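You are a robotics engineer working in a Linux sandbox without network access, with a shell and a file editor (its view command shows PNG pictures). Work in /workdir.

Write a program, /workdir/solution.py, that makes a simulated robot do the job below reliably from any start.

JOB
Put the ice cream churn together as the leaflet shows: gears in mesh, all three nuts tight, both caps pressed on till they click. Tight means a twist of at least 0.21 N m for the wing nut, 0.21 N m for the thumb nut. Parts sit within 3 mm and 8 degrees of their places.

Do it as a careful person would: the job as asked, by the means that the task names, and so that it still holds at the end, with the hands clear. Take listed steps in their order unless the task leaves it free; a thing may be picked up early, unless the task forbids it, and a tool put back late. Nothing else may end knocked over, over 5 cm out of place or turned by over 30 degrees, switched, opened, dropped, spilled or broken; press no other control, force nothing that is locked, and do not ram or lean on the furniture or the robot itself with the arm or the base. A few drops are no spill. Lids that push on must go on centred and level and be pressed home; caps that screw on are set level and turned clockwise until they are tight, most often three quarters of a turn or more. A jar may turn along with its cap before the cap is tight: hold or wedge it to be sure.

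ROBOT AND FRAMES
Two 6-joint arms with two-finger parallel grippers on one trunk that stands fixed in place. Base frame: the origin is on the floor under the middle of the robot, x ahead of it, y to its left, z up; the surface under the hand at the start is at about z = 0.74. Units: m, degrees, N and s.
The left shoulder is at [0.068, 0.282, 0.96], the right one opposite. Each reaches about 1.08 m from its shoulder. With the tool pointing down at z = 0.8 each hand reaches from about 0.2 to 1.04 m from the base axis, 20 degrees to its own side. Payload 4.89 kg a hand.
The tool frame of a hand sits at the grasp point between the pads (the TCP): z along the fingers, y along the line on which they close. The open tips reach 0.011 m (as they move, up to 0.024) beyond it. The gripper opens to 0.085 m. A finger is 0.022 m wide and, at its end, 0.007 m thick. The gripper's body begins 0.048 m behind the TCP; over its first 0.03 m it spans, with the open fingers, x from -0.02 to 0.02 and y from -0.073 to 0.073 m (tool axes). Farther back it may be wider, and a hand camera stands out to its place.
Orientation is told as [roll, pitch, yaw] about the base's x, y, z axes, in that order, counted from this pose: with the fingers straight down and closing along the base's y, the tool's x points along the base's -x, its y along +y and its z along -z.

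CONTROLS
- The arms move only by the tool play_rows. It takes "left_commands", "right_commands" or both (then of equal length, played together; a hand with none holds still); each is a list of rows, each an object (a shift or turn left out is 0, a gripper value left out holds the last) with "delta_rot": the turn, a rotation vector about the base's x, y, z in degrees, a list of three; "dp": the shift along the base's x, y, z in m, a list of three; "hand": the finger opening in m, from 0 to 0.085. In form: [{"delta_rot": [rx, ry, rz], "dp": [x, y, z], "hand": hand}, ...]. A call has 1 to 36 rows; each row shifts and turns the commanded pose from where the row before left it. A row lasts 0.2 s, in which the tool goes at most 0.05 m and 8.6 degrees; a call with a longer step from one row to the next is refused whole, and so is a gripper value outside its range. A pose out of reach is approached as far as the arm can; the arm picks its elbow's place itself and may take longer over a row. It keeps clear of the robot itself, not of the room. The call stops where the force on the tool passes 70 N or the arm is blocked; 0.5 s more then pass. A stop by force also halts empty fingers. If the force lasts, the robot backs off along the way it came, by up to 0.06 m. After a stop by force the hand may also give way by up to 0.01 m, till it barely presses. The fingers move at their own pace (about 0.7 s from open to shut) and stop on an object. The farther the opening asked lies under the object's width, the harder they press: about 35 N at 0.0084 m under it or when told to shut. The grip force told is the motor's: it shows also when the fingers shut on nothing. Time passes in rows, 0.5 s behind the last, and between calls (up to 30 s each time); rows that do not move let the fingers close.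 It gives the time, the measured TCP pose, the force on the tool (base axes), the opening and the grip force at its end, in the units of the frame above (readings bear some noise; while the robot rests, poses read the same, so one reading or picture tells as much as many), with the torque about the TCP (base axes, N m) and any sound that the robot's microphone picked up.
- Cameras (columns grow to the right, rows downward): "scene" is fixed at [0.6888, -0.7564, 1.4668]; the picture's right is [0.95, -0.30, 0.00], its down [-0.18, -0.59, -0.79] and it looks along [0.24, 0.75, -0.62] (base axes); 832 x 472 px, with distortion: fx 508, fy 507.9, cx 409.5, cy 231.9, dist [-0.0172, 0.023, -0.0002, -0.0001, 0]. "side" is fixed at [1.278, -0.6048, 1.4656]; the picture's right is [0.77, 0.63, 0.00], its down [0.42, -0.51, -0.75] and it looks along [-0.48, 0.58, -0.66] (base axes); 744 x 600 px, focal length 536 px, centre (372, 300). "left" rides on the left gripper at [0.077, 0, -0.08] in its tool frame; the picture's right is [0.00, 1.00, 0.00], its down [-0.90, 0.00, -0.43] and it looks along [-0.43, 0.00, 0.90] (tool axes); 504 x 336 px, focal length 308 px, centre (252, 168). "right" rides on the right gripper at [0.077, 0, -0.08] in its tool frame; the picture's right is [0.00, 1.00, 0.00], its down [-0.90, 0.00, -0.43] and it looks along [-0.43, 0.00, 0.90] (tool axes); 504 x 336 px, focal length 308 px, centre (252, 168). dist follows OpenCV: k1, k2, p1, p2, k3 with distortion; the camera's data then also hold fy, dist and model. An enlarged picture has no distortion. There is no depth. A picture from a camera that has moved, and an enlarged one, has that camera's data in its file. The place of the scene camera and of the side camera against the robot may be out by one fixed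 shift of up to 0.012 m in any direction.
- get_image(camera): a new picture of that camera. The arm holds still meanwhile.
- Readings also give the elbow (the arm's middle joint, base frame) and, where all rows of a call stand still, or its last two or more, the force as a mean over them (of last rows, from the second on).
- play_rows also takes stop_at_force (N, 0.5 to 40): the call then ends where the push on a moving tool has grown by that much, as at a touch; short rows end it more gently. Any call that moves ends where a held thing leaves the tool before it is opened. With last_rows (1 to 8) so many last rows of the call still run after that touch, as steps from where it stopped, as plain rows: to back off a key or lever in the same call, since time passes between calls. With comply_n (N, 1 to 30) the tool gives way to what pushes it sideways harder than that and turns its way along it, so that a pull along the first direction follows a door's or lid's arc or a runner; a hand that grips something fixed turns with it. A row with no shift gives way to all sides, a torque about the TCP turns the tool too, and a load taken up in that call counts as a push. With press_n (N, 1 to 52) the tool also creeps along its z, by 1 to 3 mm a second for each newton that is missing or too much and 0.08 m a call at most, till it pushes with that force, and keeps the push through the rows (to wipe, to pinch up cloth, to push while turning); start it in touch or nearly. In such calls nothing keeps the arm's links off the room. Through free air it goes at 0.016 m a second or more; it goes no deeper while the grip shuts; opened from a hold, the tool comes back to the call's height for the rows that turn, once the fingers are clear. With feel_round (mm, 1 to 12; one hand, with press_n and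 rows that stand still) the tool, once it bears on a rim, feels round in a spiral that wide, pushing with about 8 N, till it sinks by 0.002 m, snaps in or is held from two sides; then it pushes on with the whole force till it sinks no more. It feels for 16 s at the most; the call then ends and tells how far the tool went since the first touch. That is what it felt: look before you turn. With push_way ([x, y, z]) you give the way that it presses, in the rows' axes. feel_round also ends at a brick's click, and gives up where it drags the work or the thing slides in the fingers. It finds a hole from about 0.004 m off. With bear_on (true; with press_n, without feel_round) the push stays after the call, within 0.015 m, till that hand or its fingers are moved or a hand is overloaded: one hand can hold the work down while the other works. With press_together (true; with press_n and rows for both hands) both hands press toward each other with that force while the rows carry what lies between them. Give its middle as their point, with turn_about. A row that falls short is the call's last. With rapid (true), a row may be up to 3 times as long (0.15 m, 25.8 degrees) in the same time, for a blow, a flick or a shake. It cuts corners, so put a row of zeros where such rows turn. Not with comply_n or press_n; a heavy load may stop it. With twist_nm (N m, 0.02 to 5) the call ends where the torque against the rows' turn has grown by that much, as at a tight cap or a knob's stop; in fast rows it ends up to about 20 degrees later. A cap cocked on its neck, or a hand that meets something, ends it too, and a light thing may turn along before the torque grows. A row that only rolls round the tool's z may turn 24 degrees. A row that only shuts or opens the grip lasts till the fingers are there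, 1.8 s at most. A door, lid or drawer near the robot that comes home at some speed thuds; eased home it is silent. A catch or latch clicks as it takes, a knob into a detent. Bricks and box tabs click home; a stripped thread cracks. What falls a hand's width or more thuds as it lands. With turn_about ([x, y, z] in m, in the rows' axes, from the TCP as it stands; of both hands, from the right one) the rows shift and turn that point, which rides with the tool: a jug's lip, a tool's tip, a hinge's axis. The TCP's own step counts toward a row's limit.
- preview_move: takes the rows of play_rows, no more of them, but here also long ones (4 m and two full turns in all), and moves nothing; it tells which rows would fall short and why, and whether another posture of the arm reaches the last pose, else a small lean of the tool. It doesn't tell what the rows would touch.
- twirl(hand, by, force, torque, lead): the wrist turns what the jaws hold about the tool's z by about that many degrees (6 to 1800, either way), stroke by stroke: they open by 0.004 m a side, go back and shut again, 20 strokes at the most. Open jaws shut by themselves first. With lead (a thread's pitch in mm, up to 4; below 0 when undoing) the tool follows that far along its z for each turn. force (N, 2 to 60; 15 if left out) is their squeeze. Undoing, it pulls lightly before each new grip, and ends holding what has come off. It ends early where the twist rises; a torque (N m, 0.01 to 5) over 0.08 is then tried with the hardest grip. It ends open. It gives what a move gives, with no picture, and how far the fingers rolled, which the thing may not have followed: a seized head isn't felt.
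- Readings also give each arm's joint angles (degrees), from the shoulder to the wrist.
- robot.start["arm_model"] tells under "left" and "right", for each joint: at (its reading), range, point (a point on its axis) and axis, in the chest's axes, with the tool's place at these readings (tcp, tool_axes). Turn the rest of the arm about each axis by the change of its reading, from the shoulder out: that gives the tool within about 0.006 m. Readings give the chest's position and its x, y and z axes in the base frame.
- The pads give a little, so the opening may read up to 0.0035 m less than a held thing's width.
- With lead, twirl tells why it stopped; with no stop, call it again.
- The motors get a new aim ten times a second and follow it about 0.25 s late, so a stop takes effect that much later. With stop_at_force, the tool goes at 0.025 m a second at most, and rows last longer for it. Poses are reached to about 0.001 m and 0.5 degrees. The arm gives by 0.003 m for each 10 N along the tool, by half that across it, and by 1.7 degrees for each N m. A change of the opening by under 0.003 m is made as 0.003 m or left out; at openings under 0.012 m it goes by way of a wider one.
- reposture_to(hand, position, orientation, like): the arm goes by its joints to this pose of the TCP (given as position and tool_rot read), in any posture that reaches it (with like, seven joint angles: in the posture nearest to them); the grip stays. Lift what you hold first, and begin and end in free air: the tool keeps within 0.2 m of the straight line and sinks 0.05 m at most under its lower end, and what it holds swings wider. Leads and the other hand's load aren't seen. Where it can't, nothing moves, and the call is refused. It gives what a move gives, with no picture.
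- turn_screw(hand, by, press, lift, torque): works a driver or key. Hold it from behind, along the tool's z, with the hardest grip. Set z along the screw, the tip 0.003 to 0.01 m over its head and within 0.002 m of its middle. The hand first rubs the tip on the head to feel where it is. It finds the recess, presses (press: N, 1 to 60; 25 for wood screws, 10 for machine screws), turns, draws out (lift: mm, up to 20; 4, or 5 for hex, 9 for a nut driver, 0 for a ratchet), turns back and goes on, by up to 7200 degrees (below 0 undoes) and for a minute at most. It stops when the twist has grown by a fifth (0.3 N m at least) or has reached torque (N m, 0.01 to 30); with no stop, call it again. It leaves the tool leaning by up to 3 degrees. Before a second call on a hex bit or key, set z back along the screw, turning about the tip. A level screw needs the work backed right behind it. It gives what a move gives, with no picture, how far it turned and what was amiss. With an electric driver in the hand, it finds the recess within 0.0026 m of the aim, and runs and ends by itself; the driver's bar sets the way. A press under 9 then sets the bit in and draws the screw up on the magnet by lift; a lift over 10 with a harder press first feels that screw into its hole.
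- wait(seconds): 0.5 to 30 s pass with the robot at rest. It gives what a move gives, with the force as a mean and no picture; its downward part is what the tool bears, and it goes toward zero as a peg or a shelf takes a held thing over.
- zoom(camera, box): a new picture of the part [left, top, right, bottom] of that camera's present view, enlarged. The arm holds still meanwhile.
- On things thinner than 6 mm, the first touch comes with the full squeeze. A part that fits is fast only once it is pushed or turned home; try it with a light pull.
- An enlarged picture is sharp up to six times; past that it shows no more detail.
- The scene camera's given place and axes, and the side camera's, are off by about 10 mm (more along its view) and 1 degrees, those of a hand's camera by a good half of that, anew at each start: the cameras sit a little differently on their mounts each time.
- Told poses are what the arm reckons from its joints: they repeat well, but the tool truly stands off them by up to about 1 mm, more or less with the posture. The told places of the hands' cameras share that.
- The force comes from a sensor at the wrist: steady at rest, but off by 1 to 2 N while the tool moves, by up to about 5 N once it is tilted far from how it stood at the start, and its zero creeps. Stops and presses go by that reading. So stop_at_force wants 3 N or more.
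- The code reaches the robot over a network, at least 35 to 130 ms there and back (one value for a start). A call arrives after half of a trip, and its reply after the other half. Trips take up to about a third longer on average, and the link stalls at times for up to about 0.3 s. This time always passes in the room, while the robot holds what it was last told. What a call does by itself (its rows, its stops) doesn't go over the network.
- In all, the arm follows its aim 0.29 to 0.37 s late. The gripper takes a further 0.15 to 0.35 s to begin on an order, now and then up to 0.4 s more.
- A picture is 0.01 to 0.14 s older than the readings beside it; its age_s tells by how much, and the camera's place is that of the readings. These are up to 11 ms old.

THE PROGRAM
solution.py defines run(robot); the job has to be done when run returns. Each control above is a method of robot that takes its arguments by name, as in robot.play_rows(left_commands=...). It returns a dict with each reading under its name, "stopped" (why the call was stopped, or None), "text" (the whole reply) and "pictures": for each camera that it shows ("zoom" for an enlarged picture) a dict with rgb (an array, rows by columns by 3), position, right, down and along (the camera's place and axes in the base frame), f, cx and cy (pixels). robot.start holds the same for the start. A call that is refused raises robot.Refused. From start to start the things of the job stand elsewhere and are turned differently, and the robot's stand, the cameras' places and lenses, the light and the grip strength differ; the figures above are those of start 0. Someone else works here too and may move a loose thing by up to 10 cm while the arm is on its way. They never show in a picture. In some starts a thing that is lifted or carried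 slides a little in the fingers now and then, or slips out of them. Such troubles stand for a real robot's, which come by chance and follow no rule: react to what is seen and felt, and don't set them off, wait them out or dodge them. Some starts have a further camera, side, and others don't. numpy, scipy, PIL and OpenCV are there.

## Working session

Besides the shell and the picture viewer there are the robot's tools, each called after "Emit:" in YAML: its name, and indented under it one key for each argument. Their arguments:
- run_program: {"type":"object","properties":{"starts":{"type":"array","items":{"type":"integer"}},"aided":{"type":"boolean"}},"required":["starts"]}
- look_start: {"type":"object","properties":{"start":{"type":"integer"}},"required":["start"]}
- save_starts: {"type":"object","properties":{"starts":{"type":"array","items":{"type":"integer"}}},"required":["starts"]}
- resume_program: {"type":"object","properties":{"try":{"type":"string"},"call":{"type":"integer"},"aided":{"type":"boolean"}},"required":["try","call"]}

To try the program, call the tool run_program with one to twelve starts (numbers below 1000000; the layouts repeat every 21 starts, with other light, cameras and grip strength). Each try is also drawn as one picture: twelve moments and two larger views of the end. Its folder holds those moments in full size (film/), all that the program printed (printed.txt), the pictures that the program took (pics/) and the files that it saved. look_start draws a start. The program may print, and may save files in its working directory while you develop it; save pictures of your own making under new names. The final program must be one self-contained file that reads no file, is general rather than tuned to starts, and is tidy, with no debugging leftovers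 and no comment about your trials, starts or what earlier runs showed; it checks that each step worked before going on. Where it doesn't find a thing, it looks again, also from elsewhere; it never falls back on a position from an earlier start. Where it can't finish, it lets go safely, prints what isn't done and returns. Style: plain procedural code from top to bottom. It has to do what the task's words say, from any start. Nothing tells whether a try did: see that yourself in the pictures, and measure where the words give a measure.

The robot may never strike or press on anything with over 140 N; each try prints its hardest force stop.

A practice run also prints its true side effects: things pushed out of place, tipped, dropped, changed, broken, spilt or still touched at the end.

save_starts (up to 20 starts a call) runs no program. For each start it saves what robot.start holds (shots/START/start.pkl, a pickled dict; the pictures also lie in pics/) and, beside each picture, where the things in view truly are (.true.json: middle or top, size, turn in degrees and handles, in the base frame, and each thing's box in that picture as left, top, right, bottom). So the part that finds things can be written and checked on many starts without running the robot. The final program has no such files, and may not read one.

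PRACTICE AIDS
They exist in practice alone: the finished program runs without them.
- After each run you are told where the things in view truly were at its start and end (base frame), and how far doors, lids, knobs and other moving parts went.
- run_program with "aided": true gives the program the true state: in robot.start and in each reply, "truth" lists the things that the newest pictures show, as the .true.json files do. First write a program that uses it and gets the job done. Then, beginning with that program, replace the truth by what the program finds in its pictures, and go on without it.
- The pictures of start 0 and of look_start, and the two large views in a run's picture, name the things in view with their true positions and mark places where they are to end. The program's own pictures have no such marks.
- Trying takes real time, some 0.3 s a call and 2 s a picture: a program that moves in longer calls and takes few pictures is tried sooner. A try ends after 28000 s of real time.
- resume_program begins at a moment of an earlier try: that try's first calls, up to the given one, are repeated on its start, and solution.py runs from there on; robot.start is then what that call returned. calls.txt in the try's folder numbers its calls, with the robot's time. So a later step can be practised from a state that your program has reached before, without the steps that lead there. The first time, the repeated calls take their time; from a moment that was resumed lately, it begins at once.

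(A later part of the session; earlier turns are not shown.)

Emit:
run_program:
  starts: [4,5,6,7,8,9,10,11]
  aided: true

```text
start 4: the program ran to its end; ended at 1647 s after 890 calls; force stops 0; side effects: none; picture: runs/030_start4/film.png
truly, at the start (base frame, m): churn tub middle [0.925, 0.037, 0.826], turned -92.0 degrees; cream can middle [0.987, 0.249, 0.799], turned -72.0 degrees; dasher middle [0.945, 0.423, 0.84], turned -101.0 degrees; scraper slat middle [0.891, 0.46, 0.793], turned -101.0 degrees; scraper slat middle [0.881, 0.411, 0.793], turned -101.0 degrees; can lid middle [0.753, 0.248, 0.752], turned -93.0 degrees; gear frame middle [0.711, 0.018, 0.761], turned -77.0 degrees; large gear middle [0.924, -0.14, 0.749], turned -91.0 degrees; small gear middle [0.917, -0.275, 0.768], turned -109.0 degrees; crank arm middle [0.853, -0.185, 0.768], turned -84.0 degrees; crank grip middle [0.827, -0.263, 0.758], turned -119.0 degrees; wing nut middle [0.836, 0.246, 0.75], turned -60.0 degrees; wing nut middle [0.782, 0.365, 0.75], turned -117.0 degrees; shaft cap middle [0.742, -0.24, 0.747], turned -72.0 degrees; thumb nut middle [0.748, -0.195, 0.748], turned -86.0 degrees; grip cap middle [0.683, -0.188, 0.747], turned -63.0 degrees
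truly, at the end (base frame, m): churn tub middle [0.72, 0.01, 0.826], turned -90.0 degrees; cream can middle [0.72, 0.01, 0.811], turned -161.0 degrees; dasher middle [0.719, 0.01, 0.842], turned -88.0 degrees; scraper slat middle [0.718, 0.042, 0.815], turned 92.0 degrees; scraper slat middle [0.72, -0.021, 0.815], turned 92.0 degrees; can lid middle [0.72, 0.01, 0.877], turned -125.0 degrees; gear frame middle [0.719, 0.009, 0.911], turned -90.0 degrees; large gear middle [0.72, 0.01, 0.909], turned -88.0 degrees; small gear middle [0.719, -0.042, 0.929], turned -82.0 degrees; crank arm middle [0.689, -0.048, 0.964], turned -169.0 degrees; crank grip middle [0.654, -0.054, 0.963], turned -93.0 degrees; wing nut middle [0.72, -0.1, 0.909], turned -47.0 degrees; wing nut middle [0.719, 0.12, 0.909], turned 147.0 degrees; shaft cap middle [0.719, 0.01, 0.925], turned -115.0 degrees; thumb nut middle [0.719, -0.042, 0.954], turned -80.0 degrees; grip cap middle [0.653, -0.055, 0.988], turned -52.0 degrees
Trouble: the left hand was stopped on its way: stopped in row 6 (left hand): the held thing left the tool; the commande
Trouble: the lid has slipped out of the fingers
The churn is put together.

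start 5: the program ran to its end; ended at 822 s after 396 calls; force stops 0; side effects: none; picture: runs/030_start5/film.png
truly, at the start (base frame, m): churn tub middle [0.872, -0.005, 0.826], turned -91.0 degrees; cream can middle [0.946, 0.226, 0.799], turned -74.0 degrees; dasher middle [0.945, 0.372, 0.84], turned -110.0 degrees; scraper slat middle [0.897, 0.416, 0.793], turned -110.0 degrees; scraper slat middle [0.88, 0.369, 0.793], turned -110.0 degrees; can lid middle [0.814, 0.243, 0.752], turned -90.0 degrees; gear frame middle [0.705, 0.098, 0.761], turned -90.0 degrees; large gear middle [0.947, -0.184, 0.749], turned -95.0 degrees; small gear middle [0.937, -0.264, 0.768], turned -79.0 degrees; crank arm middle [0.853, -0.211, 0.768], turned -105.0 degrees; crank grip middle [0.93, -0.346, 0.758], turned -78.0 degrees; wing nut middle [0.735, 0.277, 0.75], turned -95.0 degrees; wing nut middle [0.694, 0.342, 0.75], turned -69.0 degrees; shaft cap middle [0.872, -0.286, 0.747], turned -114.0 degrees; thumb nut middle [0.675, -0.068, 0.748], turned -103.0 degrees; grip cap middle [0.733, -0.294, 0.747], turned -91.0 degrees
truly, at the end (base frame, m): churn tub middle [0.721, 0.011, 0.826], turned -90.0 degrees; cream can middle [0.72, 0.011, 0.811], turned -102.0 degrees; dasher middle [0.72, 0.012, 0.842], turned -87.0 degrees; scraper slat middle [0.897, 0.416, 0.793], turned -110.0 degrees; scraper slat middle [0.977, 0.313, 0.759], turned 45.0 degrees; can lid middle [0.814, 0.243, 0.752], turned -90.0 degrees; gear frame middle [0.76, -0.425, 0.761], turned 0.0 degrees; large gear middle [0.947, -0.184, 0.749], turned -95.0 degrees; small gear middle [0.937, -0.264, 0.768], turned -79.0 degrees; crank arm middle [0.853, -0.211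, 0.768], turned -105.0 degrees; crank grip middle [0.93, -0.346, 0.758], turned -78.0 degrees; wing nut middle [0.735, 0.277, 0.75], turned -95.0 degrees; wing nut middle [0.694, 0.342, 0.75], turned -69.0 degrees; shaft cap middle [0.872, -0.286, 0.747], turned -114.0 degrees; thumb nut middle [0.669, -0.14, 0.748], turned -102.0 degrees; grip cap middle [0.733, -0.294, 0.747], turned -91.0 degrees
Trouble: the hand missed the thumb nut
Trouble: the left hand was stopped on its way: stopped in row 6 (left hand): the held thing left the tool; the commande
Trouble: the slat 1 has slipped out of the fingers
Trouble: the slat 1 is not where it was
Trouble: the slat 1 is not where it was
Trouble: the slat 1 is not where it was
Trouble: the slat 1 is not where it was
Trouble: the slat 1 is not where it was
Not done: slat 1, slat 2, lid, frame, wing nut 1, wing nut 2, large gear, small gear, shaft cap, crank, thumb

start 6: the program ran to its end; ended at 1244 s after 638 calls; force stops 0; side effects: none; picture: runs/030_start6/film.png
truly, at the start (base frame, m): churn tub middle [0.896, 0.006, 0.826], turned -85.0 degrees; cream can middle [0.946, 0.26, 0.799], turned -83.0 degrees; dasher middle [0.963, 0.422, 0.84], turned -102.0 degrees; scraper slat middle [0.91, 0.459, 0.793], turned -102.0 degrees; scraper slat middle [0.899, 0.41, 0.793], turned -102.0 degrees; can lid middle [0.698, 0.231, 0.752], turned -119.0 degrees; gear frame middle [0.693, -0.004, 0.761], turned -82.0 degrees; large gear middle [0.957, -0.178, 0.749], turned -93.0 degrees; small gear middle [0.922, -0.268, 0.768], turned -94.0 degrees; crank arm middle [0.852, -0.188, 0.768], turned -91.0 degrees; crank grip middle [0.893, -0.349, 0.758], turned -87.0 degrees; wing nut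 middle [0.817, 0.32, 0.75], turned -121.0 degrees; wing nut middle [0.737, 0.426, 0.75], turned -97.0 degrees; shaft cap middle [0.682, -0.196, 0.747], turned -126.0 degrees; thumb nut middle [0.799, -0.212, 0.748], turned -83.0 degrees; grip cap middle [0.729, -0.209, 0.747], turned -75.0 degrees
truly, at the end (base frame, m): churn tub middle [0.731, 0.025, 0.826], turned -80.0 degrees; cream can middle [0.731, 0.025, 0.811], turned -93.0 degrees; dasher middle [0.732, 0.025, 0.842], turned -79.0 degrees; scraper slat middle [0.726, 0.056, 0.815], turned 101.0 degrees; scraper slat middle [0.738, -0.007, 0.815], turned 101.0 degrees; can lid middle [0.732, 0.025, 0.877], turned -139.0 degrees; gear frame middle [0.732, 0.025, 0.911], turned -80.0 degrees; large gear middle [0.957, -0.178, 0.749], turned -93.0 degrees; small gear middle [0.922, -0.268, 0.768], turned -94.0 degrees; crank arm middle [0.852, -0.188, 0.768], turned -91.0 degrees; crank grip middle [0.893, -0.349, 0.758], turned -87.0 degrees; wing nut middle [0.712, 0.133, 0.909], turned 157.0 degrees; wing nut middle [0.725, 0.151, 0.75], turned -139.0 degrees; shaft cap middle [0.682, -0.196, 0.747], turned -126.0 degrees; thumb nut middle [0.799, -0.212, 0.748], turned -83.0 degrees; grip cap middle [0.729, -0.209, 0.747], turned -75.0 degrees
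Trouble: the left hand was stopped on its way: stopped in row 15 (left hand): the held thing left the tool; the command
Trouble: the wing nut 2 has slipped out of the fingers
Trouble: the hand missed the wing nut 2
Trouble: the wing nut 2 is not where it was
Trouble: the wing nut 2 is not where it was
Trouble: the wing nut 2 is not where it was
Trouble: the wing nut 2 is not where it was
Not done: wing nut 2, large gear, small gear, shaft cap, crank, thumb nut, grip, grip cap

start 7: the program ran to its end; ended at 1500 s after 833 calls; force stops 0; side effects: none; picture: runs/030_start7/film.png
truly, at the start (base frame, m): churn tub middle [0.894, 0.03, 0.826], turned -90.0 degrees; cream can middle [1.025, 0.222, 0.799], turned -93.0 degrees; dasher middle [0.962, 0.386, 0.84], turned -97.0 degrees; scraper slat middle [0.905, 0.418, 0.793], turned -97.0 degrees; scraper slat middle [0.899, 0.368, 0.793], turned -97.0 degrees; can lid middle [0.774, 0.244, 0.752], turned -85.0 degrees; gear frame middle [0.73, -0.009, 0.761], turned -75.0 degrees; large gear middle [0.952, -0.189, 0.749], turned -87.0 degrees; small gear middle [0.916, -0.277, 0.768], turned -76.0 degrees; crank arm middle [0.84, -0.16, 0.768], turned -86.0 degrees; crank grip middle [0.795, -0.372, 0.758], turned -53.0 degrees; wing nut middle [0.673, 0.275, 0.75], turned -54.0 degrees; wing nut middle [0.804, 0.34, 0.75], turned -71.0 degrees; shaft cap middle [0.788, -0.244, 0.747], turned -90.0 degrees; thumb nut middle [0.784, -0.203, 0.748], turned -95.0 degrees; grip cap middle [0.849, -0.281, 0.747], turned -81.0 degrees
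truly, at the end (base frame, m): churn tub middle [0.721, 0.009, 0.826], turned -91.0 degrees; cream can middle [0.721, 0.008, 0.811], turned -94.0 degrees; dasher middle [0.722, 0.008, 0.842], turned -90.0 degrees; scraper slat middle [0.721, 0.04, 0.815], turned 90.0 degrees; scraper slat middle [0.722, -0.024, 0.815], turned 90.0 degrees; can lid middle [0.722, 0.008, 0.876], turned -100.0 degrees; gear frame middle [0.721, 0.009, 0.911], turned -90.0 degrees; large gear middle [0.722, 0.009, 0.909], turned -89.0 degrees; small gear middle [0.721, -0.042, 0.929], turned -84.0 degrees; crank arm middle [0.69, -0.047, 0.964], turned -170.0 degrees; crank grip middle [0.655, -0.052, 0.963], turned -30.0 degrees; wing nut middle [0.72, -0.101, 0.909], turned -51.0 degrees; wing nut middle [0.722, 0.119, 0.909], turned -30.0 degrees; shaft cap middle [0.722, 0.008, 0.925], turned -167.0 degrees; thumb nut middle [0.72, -0.042, 0.954], turned -91.0 degrees; grip cap middle [0.654, -0.053, 0.988], turned -71.0 degrees
The churn is put together.

start 8: the program ran to its end; ended at 1072 s after 613 calls; force stops 0; side effects: none; picture: runs/030_start8/film.png
truly, at the start (base frame, m): churn tub middle [0.915, 0.022, 0.826], turned -81.0 degrees; cream can middle [0.925, 0.237, 0.799], turned -99.0 degrees; dasher middle [0.932, 0.392, 0.84], turned -81.0 degrees; scraper slat middle [0.868, 0.408, 0.793], turned -81.0 degrees; scraper slat middle [0.876, 0.358, 0.793], turned -81.0 degrees; can lid middle [0.767, 0.25, 0.752], turned -89.0 degrees; gear frame middle [0.694, -0.034, 0.761], turned -86.0 degrees; large gear middle [0.947, -0.196, 0.749], turned -87.0 degrees; small gear middle [0.971, -0.277, 0.768], turned -64.0 degrees; crank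 arm middle [0.852, -0.23, 0.768], turned -108.0 degrees; crank grip middle [0.962, -0.372, 0.758], turned -109.0 degrees; wing nut middle [0.758, 0.363, 0.75], turned -110.0 degrees; wing nut middle [0.716, 0.356, 0.75], turned -110.0 degrees; shaft cap middle [0.725, -0.201, 0.747], turned -93.0 degrees; thumb nut middle [0.767, -0.178, 0.748], turned -82.0 degrees; grip cap middle [0.829, -0.31, 0.747], turned -122.0 degrees
truly, at the end (base frame, m): churn tub middle [0.72, 0.009, 0.826], turned -90.0 degrees; cream can middle [0.72, 0.009, 0.811], turned -128.0 degrees; dasher middle [0.719, 0.01, 0.842], turned -89.0 degrees; scraper slat middle [0.869, 0.412, 0.793], turned -81.0 degrees; scraper slat middle [0.72, -0.022, 0.815], turned -89.0 degrees; can lid middle [0.767, 0.25, 0.752], turned -89.0 degrees; gear frame middle [0.661, -0.376, 0.761], turned 90.0 degrees; large gear middle [0.947, -0.196, 0.749], turned -87.0 degrees; small gear middle [0.971, -0.277, 0.768], turned -64.0 degrees; crank arm middle [0.852, -0.23, 0.768], turned -108.0 degrees; crank grip middle [0.962, -0.372, 0.758], turned -109.0 degrees; wing nut middle [0.758, 0.363, 0.75], turned -110.0 degrees; wing nut middle [0.716, 0.356, 0.75], turned -110.0 degrees; shaft cap middle [0.725, -0.201, 0.747], turned -93.0 degrees; thumb nut middle [0.767, -0.178, 0.748], turned -82.0 degrees; grip cap middle [0.829, -0.31, 0.747], turned -122.0 degrees
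Trouble: the slat 2 does not go in
Trouble: there is no room to take the slat 2
Trouble: there is no room to take the slat 2
Trouble: there is no room to take the slat 2
Trouble: there is no room to take the slat 2
Trouble: there is no room to take the slat 2
Not done: slat 2, lid, frame, wing nut 1, wing nut 2, large gear, small gear, shaft cap, crank, thumb nut, gri

start 9: the program ran to its end; ended at 1644 s after 906 calls; force stops 0; side effects: none; picture: runs/030_start9/film.png
truly, at the start (base frame, m): churn tub middle [0.907, 0.016, 0.826], turned -83.0 degrees; cream can middle [0.946, 0.22, 0.799], turned -97.0 degrees; dasher middle [1.003, 0.36, 0.84], turned -100.0 degrees; scraper slat middle [0.948, 0.395, 0.793], turned -100.0 degrees; scraper slat middle [0.939, 0.346, 0.793], turned -100.0 degrees; can lid middle [0.796, 0.237, 0.752], turned -113.0 degrees; gear frame middle [0.721, -0.041, 0.761], turned -87.0 degrees; large gear middle [0.951, -0.219, 0.749], turned -77.0 degrees; small gear middle [0.963, -0.321, 0.768], turned -115.0 degrees; crank arm middle [0.876, -0.19, 0.768], turned -81.0 degrees; crank grip middle [0.763, -0.35, 0.758], turned -83.0 degrees; wing nut middle [0.68, 0.208, 0.75], turned -82.0 degrees; wing nut middle [0.724, 0.397, 0.75], turned -60.0 degrees; shaft cap middle [0.883, -0.265, 0.747], turned -57.0 degrees; thumb nut middle [0.811, -0.209, 0.748], turned -83.0 degrees; grip cap middle [0.804, -0.296, 0.747], turned -93.0 degrees
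truly, at the end (base frame, m): churn tub middle [0.721, 0.009, 0.826], turned -90.0 degrees; cream can middle [0.721, 0.01, 0.811], turned -125.0 degrees; dasher middle [0.721, 0.01, 0.842], turned -89.0 degrees; scraper slat middle [0.721, 0.042, 0.815], turned 91.0 degrees; scraper slat middle [0.722, -0.022, 0.815], turned 91.0 degrees; can lid middle [0.722, 0.01, 0.876], turned -141.0 degrees; gear frame middle [0.721, 0.009, 0.911], turned -90.0 degrees; large gear middle [0.722, 0.01, 0.909], turned -89.0 degrees; small gear middle [0.722, -0.042, 0.929], turned -83.0 degrees; crank arm middle [0.691, -0.048, 0.964], turned -170.0 degrees; crank grip middle [0.655, -0.054, 0.963], turned -58.0 degrees; wing nut middle [0.721, 0.119, 0.909], turned -29.0 degrees; wing nut middle [0.722, -0.101, 0.909], turned -49.0 degrees; shaft cap middle [0.721, 0.01, 0.925], turned 4.0 degrees; thumb nut middle [0.721, -0.042, 0.954], turned -79.0 degrees; grip cap middle [0.655, -0.054, 0.988], turned -82.0 degrees
Trouble: the right camera could not be calibrated
The churn is put together.

start 10: the program ran to its end; ended at 1726 s after 892 calls; force stops 0; side effects: none; picture: runs/030_start10/film.png
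truly, at the start (base frame, m): churn tub middle [0.922, 0.008, 0.826], turned -86.0 degrees; cream can middle [0.935, 0.239, 0.799], turned -96.0 degrees; dasher middle [0.943, 0.372, 0.84], turned -97.0 degrees; scraper slat middle [0.887, 0.404, 0.793], turned -97.0 degrees; scraper slat middle [0.881, 0.354, 0.793], turned -97.0 degrees; can lid middle [0.764, 0.225, 0.752], turned -105.0 degrees; gear frame middle [0.713, -0.069, 0.761], turned -102.0 degrees; large gear middle [0.94, -0.179, 0.749], turned -83.0 degrees; small gear middle [0.958, -0.274, 0.768], turned -102.0 degrees; crank arm middle [0.844, -0.187, 0.768], turned -94.0 degrees; crank grip middle [0.898, -0.291, 0.758], turned -87.0 degrees; wing nut middle [0.755, 0.373, 0.75], turned -115.0 degrees; wing nut middle [0.705, 0.338, 0.75], turned -98.0 degrees; shaft cap middle [0.724, -0.241, 0.747], turned -108.0 degrees; thumb nut middle [0.79, -0.17, 0.748], turned -90.0 degrees; grip cap middle [0.835, -0.37, 0.747], turned -106.0 degrees
truly, at the end (base frame, m): churn tub middle [0.718, 0.011, 0.826], turned -91.0 degrees; cream can middle [0.718, 0.01, 0.811], turned -110.0 degrees; dasher middle [0.718, 0.01, 0.842], turned -90.0 degrees; scraper slat middle [0.718, 0.042, 0.815], turned 90.0 degrees; scraper slat middle [0.718, -0.023, 0.815], turned 90.0 degrees; can lid middle [0.718, 0.01, 0.876], turned -121.0 degrees; gear frame middle [0.718, 0.01, 0.911], turned -90.0 degrees; large gear middle [0.718, 0.01, 0.909], turned -90.0 degrees; small gear middle [0.718, -0.04, 0.928], turned -79.0 degrees; crank arm middle [0.684, -0.047, 0.96], turned -169.0 degrees; crank grip middle [0.898, -0.291, 0.758], turned -87.0 degrees; wing nut middle [0.717, -0.099, 0.909], turned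 135.0 degrees; wing nut middle [0.719, 0.121, 0.909], turned 151.0 degrees; shaft cap middle [0.718, 0.01, 0.925], turned -107.0 degrees; thumb nut middle [0.809, -0.152, 0.747], turned -29.0 degrees; grip cap middle [0.835, -0.37, 0.747], turned -106.0 degrees
Trouble: the left hand was stopped on its way: stopped in row 1 (left hand): the held thing left the tool; the commande
Trouble: the slat 1 has slipped out of the fingers
Trouble: the right hand was stopped on its way: stopped in row 9 (right hand): the held thing left the tool; the comman
Trouble: the thumb nut has slipped out of the fingers
Trouble: the thumb nut is not where it was
Trouble: the thumb nut is not where it was
Trouble: the thumb nut is not where it was
Trouble: the thumb nut can't be looked at
Trouble: the thumb nut is not where it was
Not done: thumb nut, grip, grip cap

start 11: the program ran to its end; ended at 1588 s after 893 calls; force stops 0; side effects: none; picture: runs/030_start11/film.png
truly, at the start (base frame, m): churn tub middle [0.885, 0.01, 0.826], turned -88.0 degrees; cream can middle [0.923, 0.22, 0.799], turned -104.0 degrees; dasher middle [0.931, 0.4, 0.84], turned -98.0 degrees; scraper slat middle [0.875, 0.433, 0.793], turned -98.0 degrees; scraper slat middle [0.868, 0.383, 0.793], turned -98.0 degrees; can lid middle [0.724, 0.236, 0.752], turned -105.0 degrees; gear frame middle [0.695, 0.024, 0.761], turned -114.0 degrees; large gear middle [0.948, -0.187, 0.749], turned -64.0 degrees; small gear middle [0.984, -0.296, 0.768], turned -56.0 degrees; crank arm middle [0.846, -0.23, 0.768], turned -88.0 degrees; crank grip middle [0.895, -0.313, 0.758], turned -113.0 degrees; wing nut middle [0.825, 0.309, 0.75], turned -83.0 degrees; wing nut middle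 [0.767, 0.403, 0.75], turned -59.0 degrees; shaft cap middle [0.787, -0.278, 0.747], turned -120.0 degrees; thumb nut middle [0.74, -0.178, 0.748], turned -111.0 degrees; grip cap middle [0.689, -0.325, 0.747], turned -117.0 degrees
truly, at the end (base frame, m): churn tub middle [0.72, 0.01, 0.826], turned -91.0 degrees; cream can middle [0.719, 0.009, 0.811], turned -136.0 degrees; dasher middle [0.719, 0.009, 0.842], turned -89.0 degrees; scraper slat middle [0.719, 0.04, 0.815], turned 91.0 degrees; scraper slat middle [0.72, -0.024, 0.815], turned 91.0 degrees; can lid middle [0.719, 0.009, 0.877], turned -134.0 degrees; gear frame middle [0.719, 0.009, 0.911], turned -91.0 degrees; large gear middle [0.72, 0.009, 0.909], turned -89.0 degrees; small gear middle [0.718, -0.041, 0.929], turned 6.0 degrees; crank arm middle [0.687, -0.047, 0.964], turned -170.0 degrees; crank grip middle [0.653, -0.053, 0.963], turned -89.0 degrees; wing nut middle [0.721, 0.12, 0.909], turned -35.0 degrees; wing nut middle [0.719, -0.1, 0.909], turned -47.0 degrees; shaft cap middle [0.719, 0.009, 0.925], turned -119.0 degrees; thumb nut middle [0.718, -0.042, 0.954], turned 151.0 degrees; grip cap middle [0.652, -0.053, 0.988], turned -107.0 degrees
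Trouble: the grip is not where it was
The churn is put together.
```

```bash
cd /workdir; sed -n '19,36p' mon.txt
```

```text
03:36:24
Mem:            3984        2548        1264          13         395        1436
%CPU   RSS CMD
03:37:24
Mem:            3984        2430        1396          13         381        1554
%CPU   RSS CMD
03:38:24
Mem:            3984        2504        1346          13         357        1480
%CPU   RSS CMD
```

```bash
cd /workdir
for s in 4 5 6 7 8 9 10 11; do echo "== $s"; grep -h "SLID\|twists\|NEWS\|CHECK grip cap\|CHECK thumb\|CHECK crank" runs/030_start$s/log.txt | cut -c1-210; done
```

```text
== 4
  SLID frame [-0.3  0.1 -0.5] yaw 0.1 lean [0.  0.2]
  SLID can [-0.3 -0.  -1. ] yaw -0.0 lean [0.2 0.1]
  SLID dasher [ 0.2  1.8 -0.4] yaw 0.1 lean [ 2.2 -0. ]
  #256 NEWS play_rows ['heard: thud']
  twists [0.09 0.17 0.21 0.18 0.19 0.26 0.26 0.29 0.27 0.31 0.3  0.33 0.37 0.38] idle 0.013
  twists [0.12 0.15 0.11 0.11 0.28 0.25 0.28 0.28 0.32 0.34 0.38] idle 0.013
  #685 NEWS play_rows ['heard: snap']
CHECK crank call 730 t 1344.5 real 1789
  twists [0.14 0.2  0.2  0.14 0.2  0.18 0.24 0.21 0.27 0.27 0.25 0.31 0.31 0.31 0.36 0.32] idle -0.011
CHECK thumb nut call 815 t 1519.7 real 2865
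  #882 NEWS play_rows ['heard: snap']
CHECK grip cap call 889 t 1643.7 real 2987
== 5
  SLID dasher [-0.2  1.5 -0.8] yaw 0.1 lean [2.4 0.1]
== 6
  SLID frame [ 0.1  0.2 -4.2] yaw 0.2 lean [-0.1  0.2]
  twists [0.12 0.17 0.1  0.15 0.14 0.23 0.28 0.31 0.24 0.28 0.28 0.35 0.37 0.34] idle -0.011
  #459 NEWS play_rows ['heard: thud']
== 7
  twists [0.09 0.14 0.25 0.29 0.28 0.28 0.31 0.37 0.36] idle 0.018
  twists [0.1  0.16 0.2  0.18 0.22 0.2  0.24 0.29 0.34 0.24 0.31 0.35 0.38 0.44] idle 0.019
  #620 NEWS play_rows ['heard: snap']
CHECK crank call 665 t 1199.6 real 1627
  twists [0.   0.23 0.25 0.25 0.23 0.31 0.31 0.3  0.32 0.31 0.32 0.25 0.25 0.27 0.25 0.23] idle 0.02
CHECK thumb nut call 756 t 1374.7 real 2616
  #825 NEWS play_rows ['heard: snap']
CHECK grip cap call 832 t 1495.4 real 2757
== 8
  SLID slat 1 [0.5 0.  0.5] yaw 0.0 lean [ 0.  -0.1]
  SLID slat 2 [0.6 0.  0.8] yaw -0.0 lean [-0.   0.1]
== 9
  twists [0.08 0.11 0.18 0.19 0.25 0.25 0.24 0.31 0.28 0.32 0.34 0.39] idle 0.023
  twists [0.1  0.15 0.21 0.23 0.2  0.25 0.29 0.3  0.28 0.32 0.32 0.32 0.34 0.4 ] idle 0.031
  #665 NEWS play_rows ['heard: snap']
CHECK crank call 710 t 1307.2 real 1692
  twists [0.07 0.18 0.24 0.29 0.32 0.29 0.28 0.3  0.3  0.29 0.27 0.22 0.24 0.22 0.19 0.17 0.18 0.13 0.12 0.15 0.18 0.24 0.26 0.3  0.25 0.27] idle -0.022
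  twists [0.04 0.19 0.19 0.18 0.18 0.17 0.21 0.23 0.27 0.3  0.3  0.31 0.3  0.3  0.23 0.25] idle -0.023
CHECK thumb nut call 830 t 1520.0 real 2747
  #898 NEWS play_rows ['heard: snap']
CHECK grip cap call 905 t 1639.3 real 2872
== 10
  SLID frame [-0.2 -0.1 -4.6] yaw 0.2 lean [-0.1  0.3]
  SLID can [-1.1 -0.2 -1.4] yaw 0.0 lean [-0.1  0.1]
  SLID slat 2 [ 0.3 -0.  -0.6] yaw -0.0 lean [0.  0.1]
  SLID frame [ 0.1 -0.1 -2.3] yaw 0.0 lean [ 0.  -0.1]
  twists [0.11 0.13 0.1  0.14 0.14 0.14 0.15 0.18 0.17 0.22 0.24 0.18 0.22 0.28 0.31 0.29 0.34 0.34] idle 0.002
  twists [0.1  0.09 0.09 0.1  0.11 0.11 0.14 0.19 0.21 0.22 0.17 0.23 0.25 0.29 0.24 0.28 0.29 0.38] idle 0.011
  #703 NEWS play_rows ['heard: snap']
CHECK crank call 747 t 1385.2 real 1879
  #766 NEWS play_rows ['heard: thud']
== 11
  SLID frame [ 0.7 -0.2 -0. ] yaw 0.0 lean [ 0.  -0.2]
  twists [0.15 0.16 0.19 0.14 0.19 0.23 0.22 0.24 0.28 0.3  0.31 0.29 0.3  0.37 0.34 0.39] idle 0.012
  twists [0.07 0.12 0.14 0.12 0.11 0.16 0.18 0.19 0.19 0.23 0.23 0.2  0.24 0.26 0.26 0.28 0.32 0.24 0.37] idle 0.007
  #649 NEWS play_rows ['heard: snap']
CHECK crank call 690 t 1215.5 real 1677
  twists [0.11 0.16 0.14 0.24 0.26 0.23 0.22 0.23 0.14 0.18 0.18 0.2  0.26 0.25 0.26 0.3  0.35 0.27 0.32] idle 0.003
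CHECK thumb nut call 785 t 1399.6 real 2689
  #884 NEWS play_rows ['heard: snap']
CHECK grip cap call 891 t 1581.2 real 2863
```

```bash
cd /workdir; for s in 4 5 6 10; do echo "== $s"; grep -B3 -A1 "held thing left the tool; the commanded" runs/030_start$s/log.txt | grep -v "^Trouble" | cut -c1-200; done; grep -h "truth can lid" runs/030_start4/log.txt | head -1;  grep -h "truth scraper" runs/030_start5/log.txt | tail -2; grep -h "truth wing" runs/030_start6/log.txt | awk '{print}' | uniq | head -8; grep -h "truth scraper" runs/030_start10/log.txt | head -2;  grep -h "truth thumb" runs/030_start10/log.txt | uniq
```

```text
== 4
   TRUTH take lid off [ 0.5 -0.5 -0. ] tilt 0 yaw -93.0 est [752.4 248.5 740.2] yaw -0.0 lean [ 0. -0.]
  #255 took lid left tilt 0 roll -3 op 0.0281 N 38.1
  #256 NEWS play_rows ['heard: thud']
  #256 play_ {} l 493.9 [0.7526, 0.2484, 0.9842] [-0.1, -0.1, 0.2] F [0.2, 0.2, -0.3] T [-0.04, 0.03, 0.01] op 0.0 27.6 the held thing left the tool; the commanded pose is now the measured one
== 5
  #226 slide slat 1 0.72 [-0.1  -0.03  0.12] [ 0.02 -0.01 -0.  ] op 0.0061
   TRUTH take slat 1 off [-0.8  0.2 -0.1] tilt 0 yaw -110.0 est [880.8 368.8 748.1] yaw -110.2 lean [-0.  0.]
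  #227 took slat 1 left tilt 0 roll -64 op 0.0061 N 40.9
  #228 play_ {} l 459.6 [0.8753, 0.3559, 1.0505] [-0.1, 0.1, 65.7] F [-0.6, 0.3, 1.0] T [-0.03, -0.11, 0.0] op 0.0 32.7 the held thing left the tool; the commanded pose is now the measured one
== 6
   TRUTH take wing nut 2 off [ 0.6 -0.7 -0.2] tilt 0 yaw -97.0 est [736.4 426.7 740.9] yaw 82.2 lean [0. 0.]
  #458 took wing nut 2 left tilt 0 roll -71 op 0.0159 N 29.7
  #459 NEWS play_rows ['heard: thud']
  #459 play_ {} l 811.5 [0.728, 0.0968, 0.9927] [0.5, 0.1, 12.5] F [0.0, 1.1, 0.8] T [-0.18, 0.01, 0.0] op 0.0 24.4 the held thing left the tool; the commanded pose is now the measured one
== 10
  #189 slide slat 1 0.79 [-0.12  0.    0.11] [-0.    0.15  0.01] op 0.0061
   TRUTH take slat 1 off [ 0.3  0.6 -0.1] tilt 0 yaw -96.0 est [880.7 353.4 748.1] yaw -96.6 lean [-0.  0.]
  #190 took slat 1 left tilt 0 roll -79 op 0.0 N 25.0
  #191 play_ {} l 385.8 [0.8805, 0.35, 0.8745] [0.0, 0.2, 83.9] F [1.1, 0.2, 0.3] T [-0.03, 0.17, -0.02] op 0.0 25.3 the held thing left the tool; the commanded pose is now the measured one
--
   TRUTH take thumb nut off [-0.1  0.7  0. ] tilt 0 yaw -90.0 est [ 790.1 -170.7  740.6] yaw -0.0 lean [-0.  0.]
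  #765 took thumb nut right tilt 0 roll -6 op 0.0269 N 33.7
  #766 NEWS play_rows ['heard: thud']
  #766 play_ {} r 1422.0 [0.7481, -0.0969, 1.0125] [-0.1, -0.1, 12.5] F [-1.3, 1.4, -0.3] T [-0.21, -0.2, -0.01] op 0.0 22.5 the held thing left the tool; the commanded pose is now the measured one
   truth can lid [0.755, 0.253, 0.752] 0 -97.0
   truth scraper slat [0.897, 0.416, 0.793] 0 -110.0
   truth scraper slat [0.977, 0.313, 0.759] 110 45.0
   truth wing nut [0.72, 0.122, 0.909] 0 147.0
   truth wing nut [0.726, 0.152, 0.75] 0 -140.0
   truth wing nut [0.712, 0.133, 0.909] 0 157.0
   truth wing nut [0.725, 0.151, 0.75] 0 -139.0
   truth wing nut [0.712, 0.133, 0.909] 0 157.0
   truth wing nut [0.725, 0.151, 0.75] 0 -139.0
   truth wing nut [0.712, 0.133, 0.909] 0 157.0
   truth wing nut [0.725, 0.151, 0.75] 0 -139.0
   truth scraper slat [0.887, 0.404, 0.793] 0 -97.0
   truth scraper slat [0.881, 0.354, 0.793] 0 -99.0
   truth thumb nut [0.79, -0.17, 0.748] 0 -90.0
   truth thumb nut [0.809, -0.152, 0.747] 180 -29.0
```

```bash
cd /workdir && ls && wc -l src/*.py dbg.py
```

```text
X0.pkl
XS.pkl
__pycache__
a.txt
cal0.py
cal1.py
col.py
dbg.py
dev.py
e.py
ed.py
exp.py
geo0.pkl
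geo1.pkl
m3.py
meas1.py
meas2.py
mk.sh
mon.txt
mont.py
pics
runs
see.py
shots
solution.py
src
src_028
src_old
start0
summ.py
summ2.py
summ3.py
t1.py
t10.py
t11.py
t2.py
t3.py
t4.py
t5.py
t6.py
t7.py
t8.py
t9.py
v
xl.py
xlib.py
  231 src/10_geometry.py
  129 src/20_shapes.py
  200 src/30_fit.py
  103 src/35_detect.py
  174 src/40_motion.py
  125 src/50_world.py
  205 src/60_look.py
  224 src/70_handle.py
  330 src/80_steps.py
  109 dbg.py
 1830 total
```

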